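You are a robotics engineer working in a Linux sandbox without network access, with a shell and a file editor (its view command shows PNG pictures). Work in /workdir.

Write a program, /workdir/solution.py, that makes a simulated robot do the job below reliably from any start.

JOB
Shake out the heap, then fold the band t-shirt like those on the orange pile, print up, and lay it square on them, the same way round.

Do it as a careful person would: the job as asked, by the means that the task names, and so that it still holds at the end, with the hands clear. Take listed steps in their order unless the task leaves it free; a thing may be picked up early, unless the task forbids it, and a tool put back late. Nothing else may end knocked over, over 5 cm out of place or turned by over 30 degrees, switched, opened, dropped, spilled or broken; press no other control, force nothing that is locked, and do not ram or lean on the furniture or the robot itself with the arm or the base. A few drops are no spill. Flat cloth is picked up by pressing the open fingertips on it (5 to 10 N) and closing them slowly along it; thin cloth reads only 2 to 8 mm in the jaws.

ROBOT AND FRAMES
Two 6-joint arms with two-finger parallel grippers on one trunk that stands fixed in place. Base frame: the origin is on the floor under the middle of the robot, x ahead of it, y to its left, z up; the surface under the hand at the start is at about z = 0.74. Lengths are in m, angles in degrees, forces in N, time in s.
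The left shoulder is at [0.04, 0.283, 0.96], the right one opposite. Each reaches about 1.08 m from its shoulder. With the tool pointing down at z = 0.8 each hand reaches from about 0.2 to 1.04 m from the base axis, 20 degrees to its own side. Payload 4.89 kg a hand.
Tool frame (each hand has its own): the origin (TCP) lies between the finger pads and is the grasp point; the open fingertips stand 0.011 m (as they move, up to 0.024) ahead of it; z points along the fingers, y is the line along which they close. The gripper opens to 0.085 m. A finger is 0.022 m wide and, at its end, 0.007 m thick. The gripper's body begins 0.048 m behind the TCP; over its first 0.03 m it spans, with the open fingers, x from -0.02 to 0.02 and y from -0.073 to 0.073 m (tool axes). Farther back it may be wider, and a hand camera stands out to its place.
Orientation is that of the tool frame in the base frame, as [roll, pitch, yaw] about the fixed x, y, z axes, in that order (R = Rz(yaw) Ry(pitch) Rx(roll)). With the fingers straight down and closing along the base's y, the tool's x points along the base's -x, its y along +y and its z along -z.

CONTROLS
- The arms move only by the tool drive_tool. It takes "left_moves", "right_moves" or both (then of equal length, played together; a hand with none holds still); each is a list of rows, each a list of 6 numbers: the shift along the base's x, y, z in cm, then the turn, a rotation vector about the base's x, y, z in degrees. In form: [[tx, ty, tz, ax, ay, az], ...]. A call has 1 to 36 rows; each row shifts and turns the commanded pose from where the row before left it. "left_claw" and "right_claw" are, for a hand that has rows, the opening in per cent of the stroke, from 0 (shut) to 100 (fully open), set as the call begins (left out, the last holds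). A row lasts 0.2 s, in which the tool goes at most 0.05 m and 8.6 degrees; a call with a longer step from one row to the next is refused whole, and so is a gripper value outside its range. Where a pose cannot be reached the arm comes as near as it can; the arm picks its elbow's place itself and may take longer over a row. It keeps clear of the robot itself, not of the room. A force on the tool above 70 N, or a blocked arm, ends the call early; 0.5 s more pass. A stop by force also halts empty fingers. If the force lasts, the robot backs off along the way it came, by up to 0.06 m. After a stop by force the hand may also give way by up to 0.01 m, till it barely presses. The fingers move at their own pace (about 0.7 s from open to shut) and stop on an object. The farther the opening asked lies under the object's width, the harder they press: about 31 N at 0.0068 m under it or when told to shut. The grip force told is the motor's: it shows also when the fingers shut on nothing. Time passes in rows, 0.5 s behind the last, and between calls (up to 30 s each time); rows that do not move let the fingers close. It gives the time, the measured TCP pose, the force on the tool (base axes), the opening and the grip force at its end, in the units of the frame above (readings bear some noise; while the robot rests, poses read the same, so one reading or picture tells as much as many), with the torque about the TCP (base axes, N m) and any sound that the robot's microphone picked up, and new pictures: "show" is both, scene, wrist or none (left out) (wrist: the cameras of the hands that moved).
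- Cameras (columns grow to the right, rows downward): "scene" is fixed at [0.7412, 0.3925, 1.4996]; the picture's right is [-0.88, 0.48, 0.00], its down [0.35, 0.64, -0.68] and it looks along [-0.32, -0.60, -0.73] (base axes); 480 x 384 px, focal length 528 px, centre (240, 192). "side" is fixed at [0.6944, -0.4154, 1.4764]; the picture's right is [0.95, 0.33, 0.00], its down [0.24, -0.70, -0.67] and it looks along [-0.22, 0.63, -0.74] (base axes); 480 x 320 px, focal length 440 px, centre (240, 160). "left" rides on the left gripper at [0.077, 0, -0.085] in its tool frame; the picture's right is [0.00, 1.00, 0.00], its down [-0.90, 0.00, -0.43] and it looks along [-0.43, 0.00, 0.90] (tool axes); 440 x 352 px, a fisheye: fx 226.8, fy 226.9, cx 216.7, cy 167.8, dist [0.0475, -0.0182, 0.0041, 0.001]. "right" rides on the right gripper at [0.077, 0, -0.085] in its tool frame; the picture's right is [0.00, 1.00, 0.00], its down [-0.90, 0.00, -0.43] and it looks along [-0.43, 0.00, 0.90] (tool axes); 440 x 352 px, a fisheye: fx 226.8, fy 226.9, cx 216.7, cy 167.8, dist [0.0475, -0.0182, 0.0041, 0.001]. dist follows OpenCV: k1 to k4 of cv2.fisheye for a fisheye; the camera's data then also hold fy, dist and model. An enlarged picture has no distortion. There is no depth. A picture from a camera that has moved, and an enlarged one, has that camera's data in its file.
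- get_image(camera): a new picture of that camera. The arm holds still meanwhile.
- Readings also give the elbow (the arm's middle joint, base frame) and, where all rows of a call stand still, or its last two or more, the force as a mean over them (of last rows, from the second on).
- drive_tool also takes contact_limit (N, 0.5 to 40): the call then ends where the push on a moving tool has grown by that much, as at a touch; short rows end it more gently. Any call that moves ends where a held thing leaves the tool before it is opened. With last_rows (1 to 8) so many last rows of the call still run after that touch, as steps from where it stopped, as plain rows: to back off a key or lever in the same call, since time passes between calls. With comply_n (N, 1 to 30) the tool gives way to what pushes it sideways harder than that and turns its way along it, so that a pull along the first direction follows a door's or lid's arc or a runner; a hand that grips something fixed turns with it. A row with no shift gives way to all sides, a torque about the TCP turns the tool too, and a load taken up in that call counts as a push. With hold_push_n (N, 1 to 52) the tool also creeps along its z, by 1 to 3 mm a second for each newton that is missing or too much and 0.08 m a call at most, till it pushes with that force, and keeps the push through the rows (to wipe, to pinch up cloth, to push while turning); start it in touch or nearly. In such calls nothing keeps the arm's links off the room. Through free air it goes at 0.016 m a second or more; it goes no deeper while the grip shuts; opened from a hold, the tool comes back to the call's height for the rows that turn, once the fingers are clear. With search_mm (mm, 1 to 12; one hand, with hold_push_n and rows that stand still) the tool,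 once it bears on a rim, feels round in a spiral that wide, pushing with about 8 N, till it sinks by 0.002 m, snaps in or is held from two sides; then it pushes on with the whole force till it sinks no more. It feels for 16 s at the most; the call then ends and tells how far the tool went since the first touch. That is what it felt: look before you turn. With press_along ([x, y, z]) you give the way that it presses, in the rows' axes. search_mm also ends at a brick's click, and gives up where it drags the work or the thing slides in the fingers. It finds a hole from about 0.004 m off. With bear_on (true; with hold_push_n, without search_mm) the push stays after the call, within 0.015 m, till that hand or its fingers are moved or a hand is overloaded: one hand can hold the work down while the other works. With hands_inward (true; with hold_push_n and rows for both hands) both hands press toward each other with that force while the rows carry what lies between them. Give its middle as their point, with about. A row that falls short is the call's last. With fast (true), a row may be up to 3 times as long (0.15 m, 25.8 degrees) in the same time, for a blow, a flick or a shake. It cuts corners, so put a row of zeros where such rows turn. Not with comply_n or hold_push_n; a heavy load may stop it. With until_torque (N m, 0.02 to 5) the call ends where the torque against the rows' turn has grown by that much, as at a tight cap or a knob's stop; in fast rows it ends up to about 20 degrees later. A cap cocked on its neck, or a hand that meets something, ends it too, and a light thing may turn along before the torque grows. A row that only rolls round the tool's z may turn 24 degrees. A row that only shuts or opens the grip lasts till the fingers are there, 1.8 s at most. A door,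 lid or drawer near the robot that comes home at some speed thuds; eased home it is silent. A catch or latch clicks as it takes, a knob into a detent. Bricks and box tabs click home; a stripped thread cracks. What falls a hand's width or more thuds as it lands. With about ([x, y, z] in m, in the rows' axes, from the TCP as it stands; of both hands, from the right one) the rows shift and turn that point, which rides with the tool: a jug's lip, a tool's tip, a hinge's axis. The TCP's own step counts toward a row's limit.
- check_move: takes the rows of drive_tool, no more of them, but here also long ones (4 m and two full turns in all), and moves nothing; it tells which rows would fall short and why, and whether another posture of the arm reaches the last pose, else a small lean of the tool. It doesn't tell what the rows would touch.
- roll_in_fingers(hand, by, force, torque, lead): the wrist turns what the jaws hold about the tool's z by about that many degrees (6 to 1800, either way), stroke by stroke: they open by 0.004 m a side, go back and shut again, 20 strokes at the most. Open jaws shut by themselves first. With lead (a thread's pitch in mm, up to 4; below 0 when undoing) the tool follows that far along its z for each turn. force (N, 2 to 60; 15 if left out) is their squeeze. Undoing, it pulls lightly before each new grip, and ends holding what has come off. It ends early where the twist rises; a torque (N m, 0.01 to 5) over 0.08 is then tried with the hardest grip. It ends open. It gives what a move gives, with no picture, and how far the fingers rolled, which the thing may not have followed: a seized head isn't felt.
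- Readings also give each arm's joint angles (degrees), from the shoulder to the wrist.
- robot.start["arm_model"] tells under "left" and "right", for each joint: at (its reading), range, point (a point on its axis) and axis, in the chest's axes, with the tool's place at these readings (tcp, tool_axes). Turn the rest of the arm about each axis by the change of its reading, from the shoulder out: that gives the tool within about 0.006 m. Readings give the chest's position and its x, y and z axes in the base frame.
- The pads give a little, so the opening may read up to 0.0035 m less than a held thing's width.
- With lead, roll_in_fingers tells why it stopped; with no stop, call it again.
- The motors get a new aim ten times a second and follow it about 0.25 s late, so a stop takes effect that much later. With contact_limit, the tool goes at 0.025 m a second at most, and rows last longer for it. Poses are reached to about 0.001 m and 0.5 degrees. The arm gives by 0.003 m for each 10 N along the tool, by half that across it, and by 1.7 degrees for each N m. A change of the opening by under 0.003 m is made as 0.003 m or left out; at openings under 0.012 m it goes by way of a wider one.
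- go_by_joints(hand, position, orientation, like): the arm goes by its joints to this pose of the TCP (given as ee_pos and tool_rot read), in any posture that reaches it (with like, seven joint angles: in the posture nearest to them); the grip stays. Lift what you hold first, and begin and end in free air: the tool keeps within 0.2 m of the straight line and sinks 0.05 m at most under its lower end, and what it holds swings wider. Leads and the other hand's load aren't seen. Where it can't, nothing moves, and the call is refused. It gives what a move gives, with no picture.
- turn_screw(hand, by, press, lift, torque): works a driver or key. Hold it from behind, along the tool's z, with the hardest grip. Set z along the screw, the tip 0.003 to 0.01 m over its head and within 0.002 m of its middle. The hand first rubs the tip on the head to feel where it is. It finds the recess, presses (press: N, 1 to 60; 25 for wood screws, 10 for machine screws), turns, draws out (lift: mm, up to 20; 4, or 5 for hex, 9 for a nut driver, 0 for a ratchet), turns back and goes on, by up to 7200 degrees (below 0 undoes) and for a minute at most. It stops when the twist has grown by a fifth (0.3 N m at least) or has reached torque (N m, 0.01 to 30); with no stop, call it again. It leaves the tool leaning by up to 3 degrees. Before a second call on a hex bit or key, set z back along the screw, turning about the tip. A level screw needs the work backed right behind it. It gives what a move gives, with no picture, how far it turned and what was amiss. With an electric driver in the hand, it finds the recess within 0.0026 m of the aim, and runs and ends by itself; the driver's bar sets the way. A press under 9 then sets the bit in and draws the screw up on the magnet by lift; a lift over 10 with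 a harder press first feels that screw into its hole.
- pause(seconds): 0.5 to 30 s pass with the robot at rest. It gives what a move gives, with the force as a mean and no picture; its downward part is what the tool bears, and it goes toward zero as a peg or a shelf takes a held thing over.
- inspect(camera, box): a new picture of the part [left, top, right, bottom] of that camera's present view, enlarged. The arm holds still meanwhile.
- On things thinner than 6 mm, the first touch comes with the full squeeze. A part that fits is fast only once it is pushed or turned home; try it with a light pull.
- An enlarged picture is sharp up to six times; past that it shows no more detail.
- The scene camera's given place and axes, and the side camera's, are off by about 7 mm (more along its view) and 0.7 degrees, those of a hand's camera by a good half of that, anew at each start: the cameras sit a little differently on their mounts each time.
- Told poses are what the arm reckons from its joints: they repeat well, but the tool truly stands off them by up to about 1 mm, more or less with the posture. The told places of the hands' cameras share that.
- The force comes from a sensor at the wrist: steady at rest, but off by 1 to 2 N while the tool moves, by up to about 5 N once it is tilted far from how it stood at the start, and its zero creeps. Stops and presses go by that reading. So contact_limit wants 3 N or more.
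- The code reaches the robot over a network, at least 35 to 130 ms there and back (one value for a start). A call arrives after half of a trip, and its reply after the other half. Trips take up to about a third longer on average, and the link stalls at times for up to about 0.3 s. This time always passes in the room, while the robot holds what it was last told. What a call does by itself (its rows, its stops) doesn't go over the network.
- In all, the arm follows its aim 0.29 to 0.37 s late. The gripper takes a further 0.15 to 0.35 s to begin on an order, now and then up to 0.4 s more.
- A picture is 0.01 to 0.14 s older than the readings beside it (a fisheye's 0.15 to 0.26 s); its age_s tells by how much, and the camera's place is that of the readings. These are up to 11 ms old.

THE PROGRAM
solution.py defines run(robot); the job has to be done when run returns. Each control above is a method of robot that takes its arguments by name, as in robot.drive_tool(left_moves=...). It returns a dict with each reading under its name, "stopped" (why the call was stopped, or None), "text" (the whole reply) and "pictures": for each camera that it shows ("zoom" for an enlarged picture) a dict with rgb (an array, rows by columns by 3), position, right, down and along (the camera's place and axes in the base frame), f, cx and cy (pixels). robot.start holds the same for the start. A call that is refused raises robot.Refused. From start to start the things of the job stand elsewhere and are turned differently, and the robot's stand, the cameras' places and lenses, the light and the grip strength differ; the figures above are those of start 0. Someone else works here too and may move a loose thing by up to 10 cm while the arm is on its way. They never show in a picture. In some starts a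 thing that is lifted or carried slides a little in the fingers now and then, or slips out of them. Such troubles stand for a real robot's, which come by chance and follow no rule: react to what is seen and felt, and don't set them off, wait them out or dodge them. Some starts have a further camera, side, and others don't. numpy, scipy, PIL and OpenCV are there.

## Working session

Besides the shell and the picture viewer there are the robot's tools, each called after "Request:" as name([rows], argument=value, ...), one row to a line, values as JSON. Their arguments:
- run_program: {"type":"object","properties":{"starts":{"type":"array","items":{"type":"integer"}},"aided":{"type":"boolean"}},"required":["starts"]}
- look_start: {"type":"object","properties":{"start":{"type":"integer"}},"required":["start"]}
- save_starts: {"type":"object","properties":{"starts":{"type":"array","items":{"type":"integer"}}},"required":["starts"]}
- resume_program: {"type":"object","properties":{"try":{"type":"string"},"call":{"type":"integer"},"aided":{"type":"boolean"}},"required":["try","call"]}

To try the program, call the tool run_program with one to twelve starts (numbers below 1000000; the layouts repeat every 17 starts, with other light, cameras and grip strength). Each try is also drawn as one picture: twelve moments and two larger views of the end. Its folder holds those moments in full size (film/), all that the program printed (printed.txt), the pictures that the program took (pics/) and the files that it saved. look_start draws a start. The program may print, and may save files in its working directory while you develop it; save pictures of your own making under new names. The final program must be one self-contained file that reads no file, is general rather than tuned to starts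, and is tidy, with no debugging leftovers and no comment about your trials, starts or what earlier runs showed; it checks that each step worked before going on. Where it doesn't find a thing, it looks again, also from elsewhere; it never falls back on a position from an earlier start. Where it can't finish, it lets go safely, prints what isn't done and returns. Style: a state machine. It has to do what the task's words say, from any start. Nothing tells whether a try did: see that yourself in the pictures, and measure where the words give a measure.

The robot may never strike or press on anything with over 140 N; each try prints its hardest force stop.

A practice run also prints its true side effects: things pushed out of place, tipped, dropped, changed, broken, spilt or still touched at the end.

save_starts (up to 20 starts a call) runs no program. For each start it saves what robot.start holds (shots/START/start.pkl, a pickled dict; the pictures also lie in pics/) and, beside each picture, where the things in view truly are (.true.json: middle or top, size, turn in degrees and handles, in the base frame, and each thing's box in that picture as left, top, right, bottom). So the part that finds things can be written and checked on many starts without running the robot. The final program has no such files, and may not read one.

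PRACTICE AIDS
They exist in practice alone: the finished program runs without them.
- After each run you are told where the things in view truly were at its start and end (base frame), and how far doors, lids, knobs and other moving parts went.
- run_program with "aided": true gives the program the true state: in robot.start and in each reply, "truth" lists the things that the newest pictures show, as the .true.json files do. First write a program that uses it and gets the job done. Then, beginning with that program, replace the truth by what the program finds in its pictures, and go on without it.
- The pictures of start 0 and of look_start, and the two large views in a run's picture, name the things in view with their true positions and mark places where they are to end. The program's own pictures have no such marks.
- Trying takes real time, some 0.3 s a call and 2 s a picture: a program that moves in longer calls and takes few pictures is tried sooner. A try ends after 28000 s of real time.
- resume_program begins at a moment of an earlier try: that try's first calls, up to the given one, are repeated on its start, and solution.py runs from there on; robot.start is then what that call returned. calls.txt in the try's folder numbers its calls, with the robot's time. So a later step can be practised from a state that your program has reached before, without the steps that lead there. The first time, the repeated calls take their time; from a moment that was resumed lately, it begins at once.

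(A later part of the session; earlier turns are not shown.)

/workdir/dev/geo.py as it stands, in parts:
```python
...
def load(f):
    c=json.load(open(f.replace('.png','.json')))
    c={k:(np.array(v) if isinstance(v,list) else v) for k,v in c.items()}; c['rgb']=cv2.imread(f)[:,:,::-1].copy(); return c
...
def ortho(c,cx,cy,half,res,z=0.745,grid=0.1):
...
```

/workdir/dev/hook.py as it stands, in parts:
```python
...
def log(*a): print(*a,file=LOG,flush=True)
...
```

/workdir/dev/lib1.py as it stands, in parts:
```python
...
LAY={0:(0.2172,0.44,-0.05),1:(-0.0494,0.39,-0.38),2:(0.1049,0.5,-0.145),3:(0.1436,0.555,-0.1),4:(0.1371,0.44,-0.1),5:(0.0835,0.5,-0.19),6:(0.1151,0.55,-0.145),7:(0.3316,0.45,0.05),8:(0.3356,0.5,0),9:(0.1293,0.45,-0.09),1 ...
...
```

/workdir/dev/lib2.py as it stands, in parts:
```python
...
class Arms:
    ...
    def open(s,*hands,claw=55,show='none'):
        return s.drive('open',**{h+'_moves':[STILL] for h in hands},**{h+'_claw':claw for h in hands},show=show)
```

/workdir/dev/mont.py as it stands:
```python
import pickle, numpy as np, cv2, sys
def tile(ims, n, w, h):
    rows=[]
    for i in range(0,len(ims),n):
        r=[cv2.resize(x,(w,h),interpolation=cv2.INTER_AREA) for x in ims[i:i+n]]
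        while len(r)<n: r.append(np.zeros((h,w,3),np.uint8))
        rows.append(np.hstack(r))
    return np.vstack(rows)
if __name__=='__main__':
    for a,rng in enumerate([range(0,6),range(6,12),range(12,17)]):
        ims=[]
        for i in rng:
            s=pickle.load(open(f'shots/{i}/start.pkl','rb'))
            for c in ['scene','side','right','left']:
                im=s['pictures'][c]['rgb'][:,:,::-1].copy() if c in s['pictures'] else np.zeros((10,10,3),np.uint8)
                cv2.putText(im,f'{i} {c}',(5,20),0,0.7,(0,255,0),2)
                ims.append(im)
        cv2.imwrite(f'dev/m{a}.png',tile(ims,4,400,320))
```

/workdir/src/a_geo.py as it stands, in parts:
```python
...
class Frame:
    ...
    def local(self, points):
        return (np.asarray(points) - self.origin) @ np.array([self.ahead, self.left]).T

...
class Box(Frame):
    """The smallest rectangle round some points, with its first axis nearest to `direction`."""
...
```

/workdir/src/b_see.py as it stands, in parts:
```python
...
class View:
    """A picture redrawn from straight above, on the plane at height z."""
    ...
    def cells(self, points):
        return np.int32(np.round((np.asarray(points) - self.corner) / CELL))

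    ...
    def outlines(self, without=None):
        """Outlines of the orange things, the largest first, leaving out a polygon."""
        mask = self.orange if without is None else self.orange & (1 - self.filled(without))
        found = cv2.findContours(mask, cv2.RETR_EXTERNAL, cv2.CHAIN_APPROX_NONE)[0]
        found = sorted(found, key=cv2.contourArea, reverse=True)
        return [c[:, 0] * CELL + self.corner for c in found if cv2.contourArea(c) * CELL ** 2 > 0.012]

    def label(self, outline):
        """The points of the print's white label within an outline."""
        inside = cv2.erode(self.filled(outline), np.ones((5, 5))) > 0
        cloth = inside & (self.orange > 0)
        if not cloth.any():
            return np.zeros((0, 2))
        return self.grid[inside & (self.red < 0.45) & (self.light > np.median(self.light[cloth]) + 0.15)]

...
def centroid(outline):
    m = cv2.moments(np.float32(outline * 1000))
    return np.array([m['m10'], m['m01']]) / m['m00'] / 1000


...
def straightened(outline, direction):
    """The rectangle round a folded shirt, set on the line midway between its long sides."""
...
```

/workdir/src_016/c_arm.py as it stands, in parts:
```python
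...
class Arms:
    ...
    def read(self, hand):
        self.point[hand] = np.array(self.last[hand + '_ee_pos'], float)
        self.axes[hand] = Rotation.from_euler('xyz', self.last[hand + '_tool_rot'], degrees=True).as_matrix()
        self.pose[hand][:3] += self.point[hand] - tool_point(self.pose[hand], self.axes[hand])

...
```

```bash
cd /workdir && python - <<'EOF'
import re,glob
for f in sorted(glob.glob('runs/01[367]_start*/log.txt')):
    L=[l for l in open(f) if l.startswith('[')]
    for i,l in enumerate(L):
        if 'pinch/claws' in l and i+3<len(L) and 'claws' in L[i+2] and 'claws' in L[i+3] and 'claws' not in L[i+1]:
            g=lambda l:re.search(r'\(\+([\d.]+)',l)[1]+' '+' '.join('%s F%4.1f op%4.1f ff%4.1f'%(h,float(F),float(op)*1000,float(ff)) for h,F,op,ff in re.findall(r'\| ([lr]) \[.*?\] F\[.*?, .*?, (.*?)\] op (\S+) ff (\S+)',l))
            print(f[5:-8],l.split()[1][:18],' || '.join(g(x) for x in L[i:i+5]))
EOF
python - <<'EOF'
import re,glob,collections
import numpy as np
D=collections.defaultdict(list)
for f in sorted(glob.glob('/workdir/runs/01[367]_start*/log.txt')):
    L=[l for l in open(f) if l.startswith('[')]
    for i,l in enumerate(L):
        if 'pinch/claws' in l and 'claws' not in L[i-1] and 'claws' not in L[i-2]:
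            for h,F,op,ff in re.findall(r'\| ([lr]) \[.*?\] F\[.*?, .*?, (.*?)\] op (\S+) ff (\S+)',l):
                D[l.split()[1].split('/')[0],h].append((float(F),float(op)*1000,float(ff)))
for k,v in D.items():
    v=np.array(v); w=v[:,2]<11
    print(k,len(v),'weak',w.sum(),'empty',(v[:,1]<0.6).sum(),'F',v[:,0].mean().round(1),'F weak',v[w,0].mean().round(1) if w.any() else '', 'op',v[:,1].mean().round(1))
EOF
```

```text
013_start15 shake/pinch/claws 5.8 l F 9.6 op 6.8 ff 6.9 || 0.9 l F 5.6 op 6.8 ff 7.1 || 2.2 l F 1.2 op14.5 ff 0.1 || 1.4 l F 0.9 op 5.3 ff20.4 || 2.9 l F-0.7 op 4.8 ff21.6 r F-1.1 op 3.6 ff21.3
013_start2 take_tail/pinch/cl 5.7 r F 3.0 op 6.1 ff 3.0 || 1.5 r F 0.5 op 3.2 ff26.0 || 1.0 r F-0.1 op14.5 ff 0.0 || 1.9 r F 0.5 op 3.6 ff26.0 || 2.9 l F-0.2 op 6.1 ff17.2 r F 0.2 op 3.6 ff25.9
013_start3 take_tail/pinch/cl 5.7 r F 4.1 op 4.3 ff 4.5 || 1.0 r F 0.6 op 4.1 ff 4.4 || 1.4 r F 0.4 op14.0 ff 0.2 || 1.7 r F 0.3 op 3.2 ff20.1 || 2.8 l F-1.3 op 6.9 ff10.0 r F-0.9 op 3.2 ff19.7
013_start4 shake/pinch/claws 5.7 l F 6.8 op 6.3 ff 3.7 || 1.7 l F 2.1 op 3.7 ff23.7 || 1.3 l F 3.0 op14.4 ff 0.0 || 5.7 l F 2.0 op 5.2 ff 3.0 || 3.9 l F-1.2 op 3.7 ff24.0 r F 0.1 op 5.2 ff16.0
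013_start9 shake/pinch/claws 5.6 l F 9.2 op 4.8 ff 4.4 || 0.9 l F 3.5 op 4.4 ff 3.1 || 1.1 l F 3.6 op14.3 ff 0.0 || 5.7 l F 2.9 op 4.4 ff 4.2 || 3.1 l F-0.7 op 4.0 ff 4.4 r F-1.6 op 5.3 ff20.7
016_start12 shake/pinch/claws 5.8 l F 6.7 op 4.6 ff 6.9 || 1.0 l F 3.4 op 4.6 ff 6.9 || 1.5 l F 3.1 op14.1 ff 0.0 || 5.8 l F 3.4 op 5.7 ff 2.3 || 3.9 l F-0.4 op 3.0 ff20.5 r F-1.0 op 4.6 ff20.8
016_start3 take_tail/pinch/cl 5.7 r F 5.7 op 4.1 ff 4.8 || 1.0 r F 2.6 op 3.6 ff 4.2 || 1.6 r F 2.3 op14.4 ff 0.2 || 1.4 r F 2.3 op 2.4 ff19.7 || 3.7 l F-1.2 op 5.2 ff19.5 r F-0.9 op 2.4 ff19.9
016_start8 shake/pinch/claws 5.8 l F 8.4 op 4.4 ff 6.8 || 0.9 l F 3.0 op 4.0 ff 7.1 || 1.4 l F 2.7 op14.0 ff 0.1 || 5.7 l F 2.4 op 4.4 ff 5.2 || 3.0 l F-1.0 op 4.4 ff 4.9 r F-0.8 op 4.0 ff18.4
016_start9 shake/pinch/claws 5.8 l F 8.8 op 4.0 ff 6.8 || 1.0 l F 3.0 op 3.5 ff 7.1 || 1.3 l F 2.7 op14.7 ff 0.1 || 1.5 l F 2.9 op 3.3 ff20.5 || 2.9 l F-0.7 op 3.3 ff20.6 r F-1.8 op 4.8 ff21.1
017_start0 shake/pinch/claws 5.8 l F 9.5 op 5.3 ff 6.8 || 0.9 l F 3.5 op 5.3 ff 6.1 || 1.3 l F 4.0 op14.1 ff 0.2 || 5.7 l F 3.4 op 5.7 ff 3.9 || 4.0 l F-0.5 op 3.6 ff30.7 r F-0.9 op 4.4 ff31.6
017_start0 take_tail/pinch/cl 5.7 r F 3.6 op 4.4 ff 7.8 || 1.0 r F 1.0 op 4.4 ff 7.7 || 1.3 r F 0.6 op14.5 ff 0.1 || 1.7 r F 0.0 op 3.6 ff30.5 || 2.5 l F-1.3 op 6.7 ff10.3 r F-1.2 op 3.6 ff31.2
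017_start10 take_tail/pinch/cl 5.7 r F 8.8 op 4.0 ff 6.7 || 0.9 r F 4.3 op 4.0 ff 6.8 || 1.7 r F 2.1 op14.8 ff 0.0 || 2.0 r F 1.9 op 2.9 ff33.7 || 2.5 l F-0.8 op 4.4 ff33.2 r F-1.0 op 2.9 ff33.5
017_start10 shake/pinch/claws 5.7 l F 7.3 op 4.7 ff 4.9 || 0.9 l F 3.0 op 4.7 ff 5.2 || 1.6 l F 3.4 op14.8 ff 0.1 || 5.7 l F 3.1 op 4.4 ff 9.0 || 3.7 l F-0.6 op 4.0 ff 8.8 r F-0.8 op 2.9 ff 6.7
017_start15 shake/pinch/claws 5.7 l F 9.4 op 5.3 ff 4.9 || 1.0 l F 5.0 op 4.8 ff 5.2 || 1.8 l F 2.2 op14.8 ff 0.1 || 2.3 l F 1.2 op 4.1 ff21.1 || 3.9 l F-1.0 op 3.6 ff21.3 r F-0.7 op 3.2 ff20.9
017_start16 take_tail/pinch/cl 5.7 r F 3.3 op 4.7 ff 5.4 || 0.8 r F-0.8 op 4.7 ff 5.0 || 1.1 r F-0.5 op14.0 ff 0.2 || 5.6 r F 0.6 op 5.2 ff 4.1 || 3.8 l F-1.1 op 5.2 ff34.0 r F 0.1 op 3.6 ff34.0
017_start9 shake/pinch/claws 5.7 l F 6.9 op 4.8 ff 5.7 || 0.9 l F 1.3 op 4.4 ff 5.5 || 1.3 l F 2.4 op14.1 ff 0.1 || 1.7 l F 2.8 op 3.3 ff21.1 || 3.8 l F-0.6 op 3.3 ff20.7 r F-1.1 op 5.5 ff20.7
('lift', 'l') 64 weak 5 empty 0 F 13.4 F weak 15.7 op 7.2
('take_tail', 'r') 52 weak 8 empty 0 F 5.9 F weak 5.4 op 4.8
('shake', 'l') 35 weak 12 empty 0 F 8.0 F weak 8.5 op 4.2
('fold_side', 'l') 31 weak 6 empty 0 F 7.6 F weak 7.0 op 3.6
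('fold_side', 'r') 31 weak 4 empty 0 F 8.9 F weak 7.6 op 4.0
('fold_length', 'l') 34 weak 12 empty 3 F 8.2 F weak 8.4 op 3.0
('fold_length', 'r') 31 weak 1 empty 0 F 5.6 F weak 4.9 op 3.4
('carry', 'l') 28 weak 5 empty 0 F 14.9 F weak 8.5 op 7.2
('carry', 'r') 28 weak 1 empty 0 F 11.3 F weak 15.6 op 6.5
('recover', 'l') 3 weak 1 empty 0 F 14.0 F weak 16.6 op 4.0
```

```bash
cd /workdir/dev && cat > l1.py <<'EOF'
import sys,re,glob,numpy as np,cv2
from geo import load
g={}; exec(open('../src/a_geo.py').read()+open('../src/b_see.py').read(),g); globals().update(g)
def pics(run,k):
    """pictures by log call"""
    calls=open(f'../runs/{run}_start{k}/calls.txt').read()
    return sorted(glob.glob(f'../runs/{run}_start{k}/pics/*.png'))
ims=[]
for k in (7,10,13,14):
    fs=pics('017',k); z=[i for i,f in enumerate(fs) if 'zoom' in f]
    for name,j,zz in (('pack',z[3],0.758),('laid',z[4],0.791),('laid',z[4],0.805)):
        c=load(fs[j-1]); p=c['position']+c['along']*(zz-c['position'][2])/c['along'][2]
        v=View(c,p[:2]+(0.1,0),0.5,zz)
        for o in v.outlines():
            L=v.label(o)
            if len(L)<100: continue
            b=straightened(o,centroid(o)-L.mean(0)); lb=Box(L,b.ahead)
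            print(k,name,zz,fs[j-1][-12:],b.origin.round(3),round(b.angle,1),round(b.length,3),round(b.width,3),'mean',(b.local(L).mean(0)+(b.length/2,0)).round(3),'box',(b.local(lb.origin)+(b.length/2,0)).round(3),round(lb.length,3),round(lb.width,3),round(lb.angle-b.angle,1))
        im=np.dstack([v.orange*120]*3).astype(np.uint8)
        for o in v.outlines():
            cc=v.cells(v.label(o)); im[cc[:,1],cc[:,0]]=255
        ims.append(im)
from mont import tile
cv2.imwrite('/tmp/a.png',tile(ims,3,334,334))
EOF
python l1.py
```

```text
7 pack 0.758 082_left.png [0.608 0.3  ] -86.1 0.369 0.288 mean [0.143 0.002] box [0.142 0.002] 0.077 0.162 -0.0
7 pack 0.758 082_left.png [ 0.629 -0.126] -87.8 0.347 0.27 mean [0.16  0.002] box [0.159 0.003] 0.075 0.16 0.6
7 laid 0.791 096_left.png [0.601 0.303] -87.3 0.358 0.272 mean [0.148 0.002] box [0.146 0.003] 0.073 0.16 0.1
7 laid 0.805 096_left.png [0.598 0.304] -87.1 0.347 0.265 mean [0.144 0.002] box [0.142 0.004] 0.07 0.157 -0.1
10 pack 0.758 084_left.png [0.64  0.299] -89.1 0.366 0.285 mean [0.138 0.003] box [0.125 0.002] 0.105 0.162 -0.9
10 pack 0.758 084_left.png [ 0.662 -0.104] -86.3 0.339 0.277 mean [0.153 0.001] box [ 0.152 -0.   ] 0.071 0.158 1.1
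10 laid 0.791 098_left.png [0.633 0.309] -92.0 0.36 0.281 mean [ 0.135 -0.001] box [ 0.116 -0.   ] 0.107 0.158 0.2
10 laid 0.805 098_left.png [0.63  0.309] -91.9 0.348 0.274 mean [ 0.131 -0.001] box [0.113 0.001] 0.106 0.153 -1.4
13 pack 0.758 082_left.png [0.603 0.31 ] -90.3 0.369 0.288 mean [0.142 0.002] box [0.126 0.002] 0.108 0.159 0.3
13 pack 0.758 082_left.png [ 0.615 -0.101] -87.7 0.339 0.288 mean [ 0.159 -0.005] box [ 0.157 -0.003] 0.07 0.154 0.8
13 laid 0.791 096_left.png [0.583 0.31 ] -93.7 0.354 0.301 mean [ 0.152 -0.006] box [ 0.133 -0.004] 0.106 0.158 1.7
13 laid 0.805 096_left.png [0.581 0.311] -93.8 0.343 0.292 mean [ 0.147 -0.006] box [ 0.129 -0.005] 0.103 0.152 1.9
14 pack 0.758 077_left.png [0.649 0.237] -89.1 0.366 0.285 mean [0.143 0.002] box [0.125 0.002] 0.111 0.159 -0.9
14 pack 0.758 077_left.png [ 0.668 -0.167] -86.6 0.337 0.274 mean [ 0.151 -0.001] box [ 0.137 -0.   ] 0.105 0.153 -3.4
14 laid 0.791 091_left.png [0.642 0.242] -92.5 0.355 0.282 mean [ 0.137 -0.009] box [ 0.135 -0.009] 0.073 0.148 5.4
14 laid 0.805 091_left.png [0.639 0.242] -92.6 0.345 0.277 mean [ 0.134 -0.009] box [ 0.132 -0.007] 0.07 0.142 5.6
```

View /tmp/a.png

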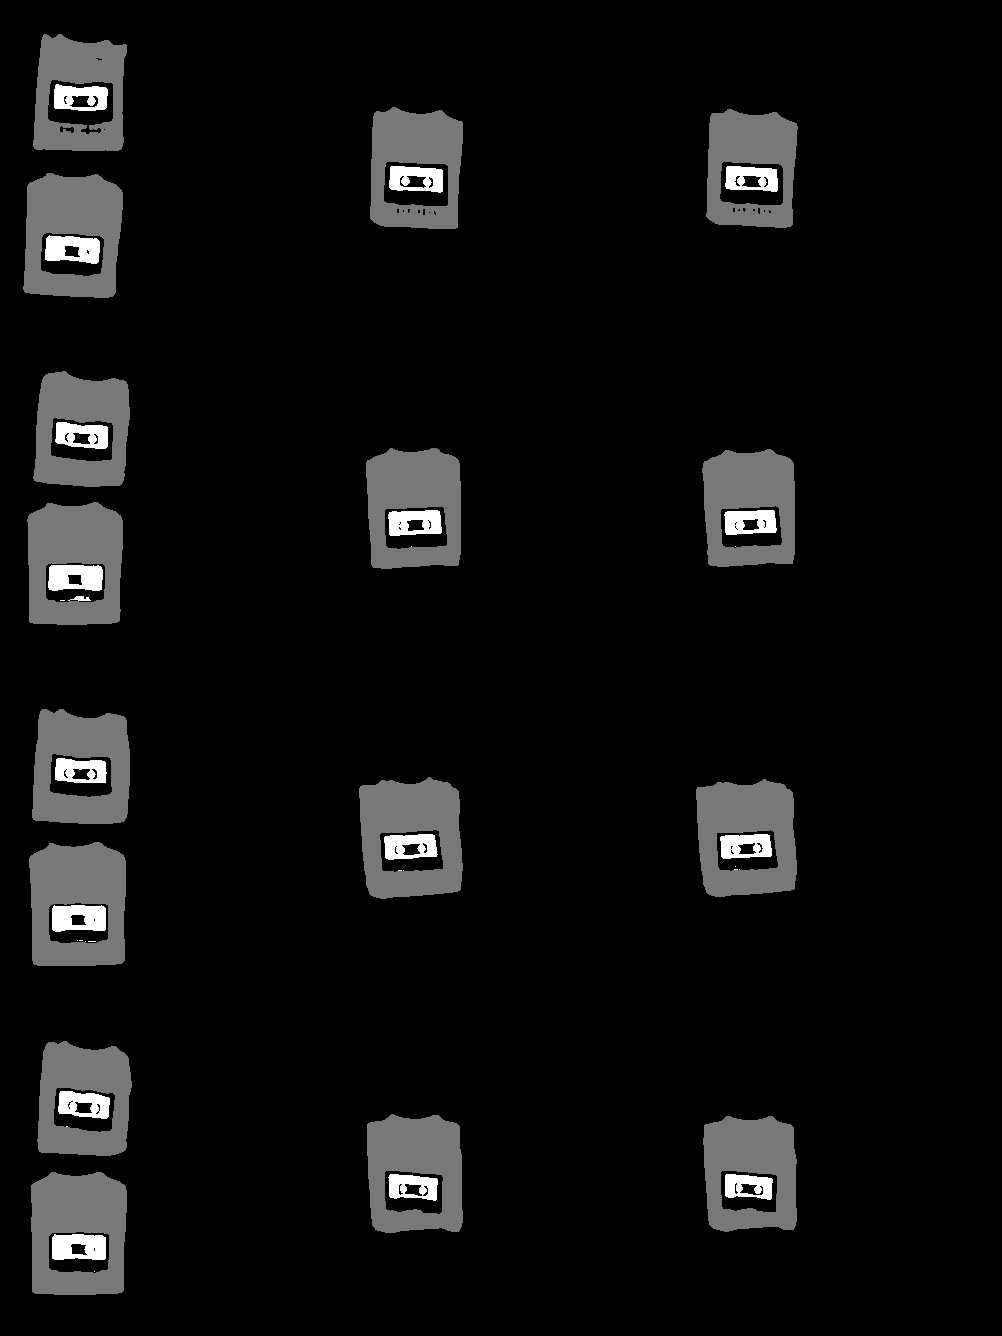

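```bash
cd /workdir && grep -E "swing_pile|push_pile" runs/017_start15/log.txt | cut -c1-330; grep -hE "squeeze" runs/017_start*/log.txt | cut -c1-330
```

```text
[51] fetch_pile/move_pile/push_pile n4 clk 117.2 (+2.7) real 4 | l [0.702, 0.6455, 0.9248] F[-0.2, -0.2, 0.0] op 0.0852 ff 0.0 
[52] fetch_pile/move_pile/push_pile n4 clk 119.7 (+2.5) real 3 | l [0.6928, 0.6425, 0.7571] F[-0.2, 0.0, 0.2] op 0.0852 ff 0.2 
[53] fetch_pile/move_pile/push_pile n13 clk 123.2 (+3.5) real 7 | l [0.5495, 0.5959, 0.7573] F[-0.8, -0.7, -0.3] op 0.0852 ff 0.1 
[54] fetch_pile/move_pile/push_pile n2 clk 124.4 (+1.2) real 2 | l [0.5732, 0.6043, 0.9441] F[-0.4, -0.3, -0.4] op 0.0852 ff 0.0 
[56] fetch_pile/move_pile/swing_pile n9 clk 129.1 (+2.7) real 4 | l [0.1328, 0.8656, 1.0243] F[-0.4, -0.5, 0.0] op 0.0852 ff 0.1 | r [0.3174, 0.1569, 0.9057] F[0.4, 0.6, 1.1] op 0.0848 ff 0.0 
[57] fetch_pile/move_pile/swing_pile n11 clk 132.1 (+3.0) real 4 | r [0.4044, 0.3564, 0.7579] F[0.2, 0.0, 0.7] op 0.0848 ff 0.0 
[58] fetch_pile/move_pile/swing_pile n8 clk 134.4 (+2.3) real 3 | l [0.2977, 0.6969, 0.7579] F[0.0, 0.0, -0.2] op 0.0852 ff 0.1 
[59] fetch_pile/move_pile/swing_pile n2 clk 135.6 (+1.2) real 2 | l [0.3036, 0.677, 0.7581] F[-1.3, 2.4, 0.6] op 0.0852 ff 0.9 | r [0.3973, 0.3769, 0.7576] F[0.7, -0.6, 0.3] op 0.0848 ff 0.0 
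[60] fetch_pile/move_pile/swing_pile/squeeze_and_carry n29 clk 142.1 (+6.5) real 15 | l [0.7824, 0.2073, 0.7573] F[-0.5, -0.4, 0.4] op 0.0852 ff 0.2 | r [0.4641, 0.2305, 0.758] F[-1.9, -0.7, 1.1] op 0.0848 ff 0.2 
[61] fetch_pile/move_pile/swing_pile n13 clk 146.4 (+4.3) real 9 | l [0.8124, 0.6184, 1.0248] F[-0.3, 0.0, 0.5] op 0.0852 ff 0.1 
[62] fetch_pile/move_pile/swing_pile n12 clk 149.8 (+3.4) real 4 | r [0.3274, 0.0403, 0.905] F[0.7, 0.8, 0.8] op 0.0848 ff 0.1 
[79] finish/return_pile/swing_pile n8 clk 183.2 (+3.3) real 4 | l [0.7679, 0.6792, 1.0247] F[-0.6, 0.4, -0.2] op 0.0848 ff 0.1 | r [0.3285, 0.0818, 0.9055] F[0.3, 0.6, 1.5] op 0.0852 ff 0.1 
[80] finish/return_pile/swing_pile n11 clk 186.2 (+3.0) real 3 | r [0.4384, 0.2679, 0.7578] F[-0.1, -0.8, 0.7] op 0.0852 ff 0.1 
[81] finish/return_pile/swing_pile n11 clk 190.1 (+3.9) real 4 | l [0.7943, 0.2922, 0.7561] F[-0.4, -0.3, 0.7] op 0.0848 ff 0.0 
[82] finish/return_pile/swing_pile n2 clk 191.3 (+1.2) real 9 | l [0.7716, 0.2911, 0.7562] F[0.4, 0.3, 0.0] op 0.0848 ff 0.1 | r [0.4597, 0.2695, 0.7578] F[-0.3, -0.5, 0.9] op 0.0852 ff 0.0 
[83] finish/return_pile/swing_pile/squeeze_and_carry n28 clk 197.6 (+6.3) real 160 | l [0.294, 0.6839, 0.7561] F[0.1, -0.4, -0.3] op 0.0848 ff 0.0 | r [0.4109, 0.3675, 0.7588] F[1.3, -2.4, 1.2] op 0.0852 ff 0.1 
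[84] finish/return_pile/swing_pile n9 clk 200.2 (+2.6) real 46 | l [0.1331, 0.8662, 1.0249] F[-0.3, 0.2, -0.3] op 0.0848 ff 0.1 
[85] finish/return_pile/swing_pile n12 clk 203.4 (+3.2) real 22 | r [0.317, 0.1566, 0.9037] F[0.5, 1.7, 1.0] op 0.0852 ff 0.1 
[88] finish/return_pile/push_pile n4 clk 209.6 (+1.5) real 2 | l [0.1853, 0.3992, 0.9323] F[-0.9, 0.5, 1.0] op 0.0848 ff 0.1 
[89] finish/return_pile/push_pile n4 clk 211.4 (+1.8) real 15 | l [0.1955, 0.399, 0.7671] F[-5.0, -3.1, 12.1] op 0.0869 ff 2.2 
[90] finish/return_pile/push_pile n11 clk 214.5 (+3.1) real 71 | l [0.2778, 0.4677, 0.7602] F[-0.8, -0.2, 0.4] op 0.0848 ff 0.1 
[91] finish/return_pile/push_pile n2 clk 215.7 (+1.2) real 6 | l [0.2538, 0.4668, 0.9462] F[-1.0, -0.5, -0.3] op 0.0848 ff 0.1 
[93] finish/return_pile/push_pile n5 clk 219.4 (+1.8) real 2 | l [0.3442, 0.7802, 0.9248] F[-0.5, 0.4, -0.1] op 0.0848 ff 0.1 
[94] finish/return_pile/push_pile n4 clk 221.0 (+1.6) real 2 | l [0.3451, 0.77, 0.7576] F[0.0, 0.0, 0.1] op 0.0848 ff 0.0 
[95] finish/return_pile/push_pile n7 clk 223.1 (+2.1) real 14 | l [0.3619, 0.7442, 0.7573] F[-0.4, -0.5, -0.7] op 0.0848 ff 0.2 
[96] finish/return_pile/push_pile n2 clk 224.3 (+1.2) real 2 | l [0.3609, 0.7689, 0.9444] F[-0.1, 0.4, -0.8] op 0.0848 ff 0.1 
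[57] fetch_pile/move_pile/swing_pile/squeeze_and_carry n28 clk 147.6 (+6.3) real 15 | l [0.7929, 0.3031, 0.7591] F[16.3, 6.2, 0.3] op 0.0857 ff 0.5 | r [0.479, 0.3092, 0.7543] F[-17.8, -5.5, 0.0] op 0.0851 ff 1.7 
[89] recover/return_pile/swing_pile/squeeze_and_carry n29 clk 228.9 (+6.6) real 13 | l [0.4786, 0.5642, 0.7577] F[-1.6, 12.2, -0.9] op 0.0851 ff 0.5 | r [0.5974, 0.2765, 0.7559] F[1.8, -12.3, -1.4] op 0.0851 ff 0.1 
[57] fetch_pile/move_pile/swing_pile/squeeze_and_carry n21 clk 135.7 (+4.9) real 12 | l [0.8073, 0.329, 0.7587] F[16.3, 8.6, -1.5] op 0.0853 ff 0.8 | r [0.4985, 0.2955, 0.756] F[-16.8, -8.8, 2.6] op 0.0857 ff 0.1 
[80] finish/return_pile/swing_pile/squeeze_and_carry n22 clk 184.5 (+5.1) real 112 | l [0.5681, 0.6019, 0.7563] F[4.9, 10.0, -2.5] op 0.0853 ff 1.3 | r [0.5244, 0.2935, 0.7559] F[-4.8, -9.9, 1.2] op 0.0853 ff 0.0 
[57] fetch_pile/move_pile/swing_pile/squeeze_and_carry n23 clk 146.0 (+5.4) real 14 | l [0.7418, 0.3784, 0.7589] F[14.4, 7.7, -0.4] op 0.0851 ff 0.1 | r [0.4336, 0.3215, 0.7564] F[-15.8, -7.7, 0.3] op 0.0851 ff 0.1 
[89] recover/return_pile/swing_pile/squeeze_and_carry n23 clk 223.7 (+5.5) real 12 | l [0.44, 0.6553, 0.7566] F[0.6, -0.2, 0.6] op 0.0851 ff 0.0 | r [0.4597, 0.3473, 0.7576] F[0.2, -2.2, 1.5] op 0.0851 ff 0.2 
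[57] fetch_pile/move_pile/swing_pile/squeeze_and_carry n25 clk 141.5 (+5.7) real 13 | l [0.7494, 0.3002, 0.7588] F[13.1, 4.4, -0.5] op 0.0851 ff 0.1 | r [0.4369, 0.3114, 0.7553] F[-14.6, -3.7, 1.4] op 0.0851 ff 0.7 
[89] recover/return_pile/swing_pile/squeeze_and_carry n26 clk 223.3 (+5.9) real 14 | l [0.4569, 0.6559, 0.7573] F[0.9, -0.8, -0.9] op 0.0851 ff 0.1 | r [0.4848, 0.3453, 0.7585] F[-0.5, -1.5, 0.7] op 0.0851 ff 0.9 
[52] fetch_pile/move_pile/swing_pile/squeeze_and_carry n28 clk 131.1 (+6.2) real 16 | l [0.7937, 0.2327, 0.7586] F[16.1, 5.5, -0.5] op 0.085 ff 0.6 | r [0.4821, 0.2387, 0.756] F[-17.3, -6.5, 2.6] op 0.0854 ff 0.3 
[75] finish/return_pile/swing_pile/squeeze_and_carry n29 clk 187.4 (+6.4) real 141 | l [0.4639, 0.5471, 0.7562] F[0.8, 7.5, -0.3] op 0.085 ff 1.5 | r [0.5807, 0.2569, 0.7563] F[0.4, -7.6, -1.4] op 0.085 ff 0.7 
[60] fetch_pile/move_pile/swing_pile/squeeze_and_carry n29 clk 142.1 (+6.5) real 15 | l [0.7824, 0.2073, 0.7573] F[-0.5, -0.4, 0.4] op 0.0852 ff 0.2 | r [0.4641, 0.2305, 0.758] F[-1.9, -0.7, 1.1] op 0.0848 ff 0.2 
[83] finish/return_pile/swing_pile/squeeze_and_carry n28 clk 197.6 (+6.3) real 160 | l [0.294, 0.6839, 0.7561] F[0.1, -0.4, -0.3] op 0.0848 ff 0.0 | r [0.4109, 0.3675, 0.7588] F[1.3, -2.4, 1.2] op 0.0852 ff 0.1 
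[57] fetch_pile/move_pile/swing_pile/squeeze_and_carry n25 clk 132.9 (+5.8) real 16 | l [0.805, 0.3202, 0.7567] F[5.3, 0.4, -2.0] op 0.0853 ff 0.1 | r [0.5133, 0.2882, 0.7557] F[-7.1, 0.4, 0.6] op 0.0853 ff 0.0 
[80] finish/return_pile/swing_pile/squeeze_and_carry n26 clk 187.6 (+6.0) real 135 | l [0.4441, 0.6201, 0.7575] F[1.1, 3.3, -0.3] op 0.0853 ff 0.0 | r [0.5249, 0.3132, 0.7571] F[0.1, -4.0, -0.4] op 0.0853 ff 0.1 
[57] fetch_pile/move_pile/swing_pile/squeeze_and_carry n22 clk 137.2 (+5.0) real 11 | l [0.7685, 0.2944, 0.7565] F[0.7, 1.0, 0.1] op 0.0848 ff 0.0 | r [0.4529, 0.2993, 0.7564] F[-1.3, -0.6, 0.9] op 0.0852 ff 0.0 
[80] finish/return_pile/swing_pile/squeeze_and_carry n22 clk 188.6 (+5.1) real 105 | l [0.4458, 0.6656, 0.7554] F[1.3, 0.2, -0.1] op 0.0852 ff 0.1 | r [0.393, 0.3594, 0.7588] F[0.2, -2.9, 0.4] op 0.0852 ff 0.2 
[60] fetch_pile/move_pile/swing_pile/squeeze_and_carry n27 clk 149.2 (+6.1) real 12 | l [0.7377, 0.2502, 0.7602] F[18.1, 7.5, -0.6] op 0.0851 ff 0.1 | r [0.4302, 0.2289, 0.7546] F[-16.7, -9.2, 2.2] op 0.0851 ff 1.0 
[83] finish/return_pile/swing_pile/squeeze_and_carry n28 clk 204.5 (+6.4) real 156 | l [0.4364, 0.6033, 0.7563] F[0.1, 1.0, 0.3] op 0.0851 ff 0.1 | r [0.556, 0.3029, 0.759] F[1.6, -3.6, 0.3] op 0.0851 ff 0.0 
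```

```bash
cd /workdir/dev && cat > d1.py <<'EOF'
import sys,re,glob,ast,numpy as np,cv2
from geo import load,ortho
from mont import tile
from lib1 import LAY
run=sys.argv[1]; ims=[]
for k in map(int,sys.argv[2:]):
    L=open(f'../runs/{run}_start{k}/log.txt').read().split('\n'); fs=sorted(glob.glob(f'../runs/{run}_start{k}/pics/*_left.png')); cams=[load(f) for f in fs]; used=set()
    for i,l in enumerate(L):
        if l.startswith('   * diag'):
            j=max(j for j in range(i) if L[j].startswith('[')); p=np.array(ast.literal_eval(re.search(r'\| l (\[.*?\])',L[j])[1])); T=ast.literal_eval(L[j+1][8:])
            n=min((n for n in range(len(cams)) if n not in used and np.linalg.norm(cams[n]['position']-p)<0.13)); used.add(n); c=cams[n]
            X,Y=LAY[k%17][1:]; cx,cy=X+0.22,Y+0.12; im=ortho(c,cx,cy,0.5,0.003,grid=0)
            for q,name in zip(T['own_corners']+[T['neck']],('h0','h1','c2','c3','n')): cv2.putText(im,name,(int((cy+0.5-q[1])/0.003)-6,int((cx+0.5-q[0])/0.003)+4),0,0.45,(255,255,0),1)
            cv2.putText(im,f'{k} '+' '.join(l.split()[2:5]),(3,14),0,0.5,(0,255,255),1); ims.append(im)
cv2.imwrite('/tmp/a.png',tile(ims,5,334,334))
EOF
python d1.py 017 0 10 13 16 14
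```

```text
(no output)
```

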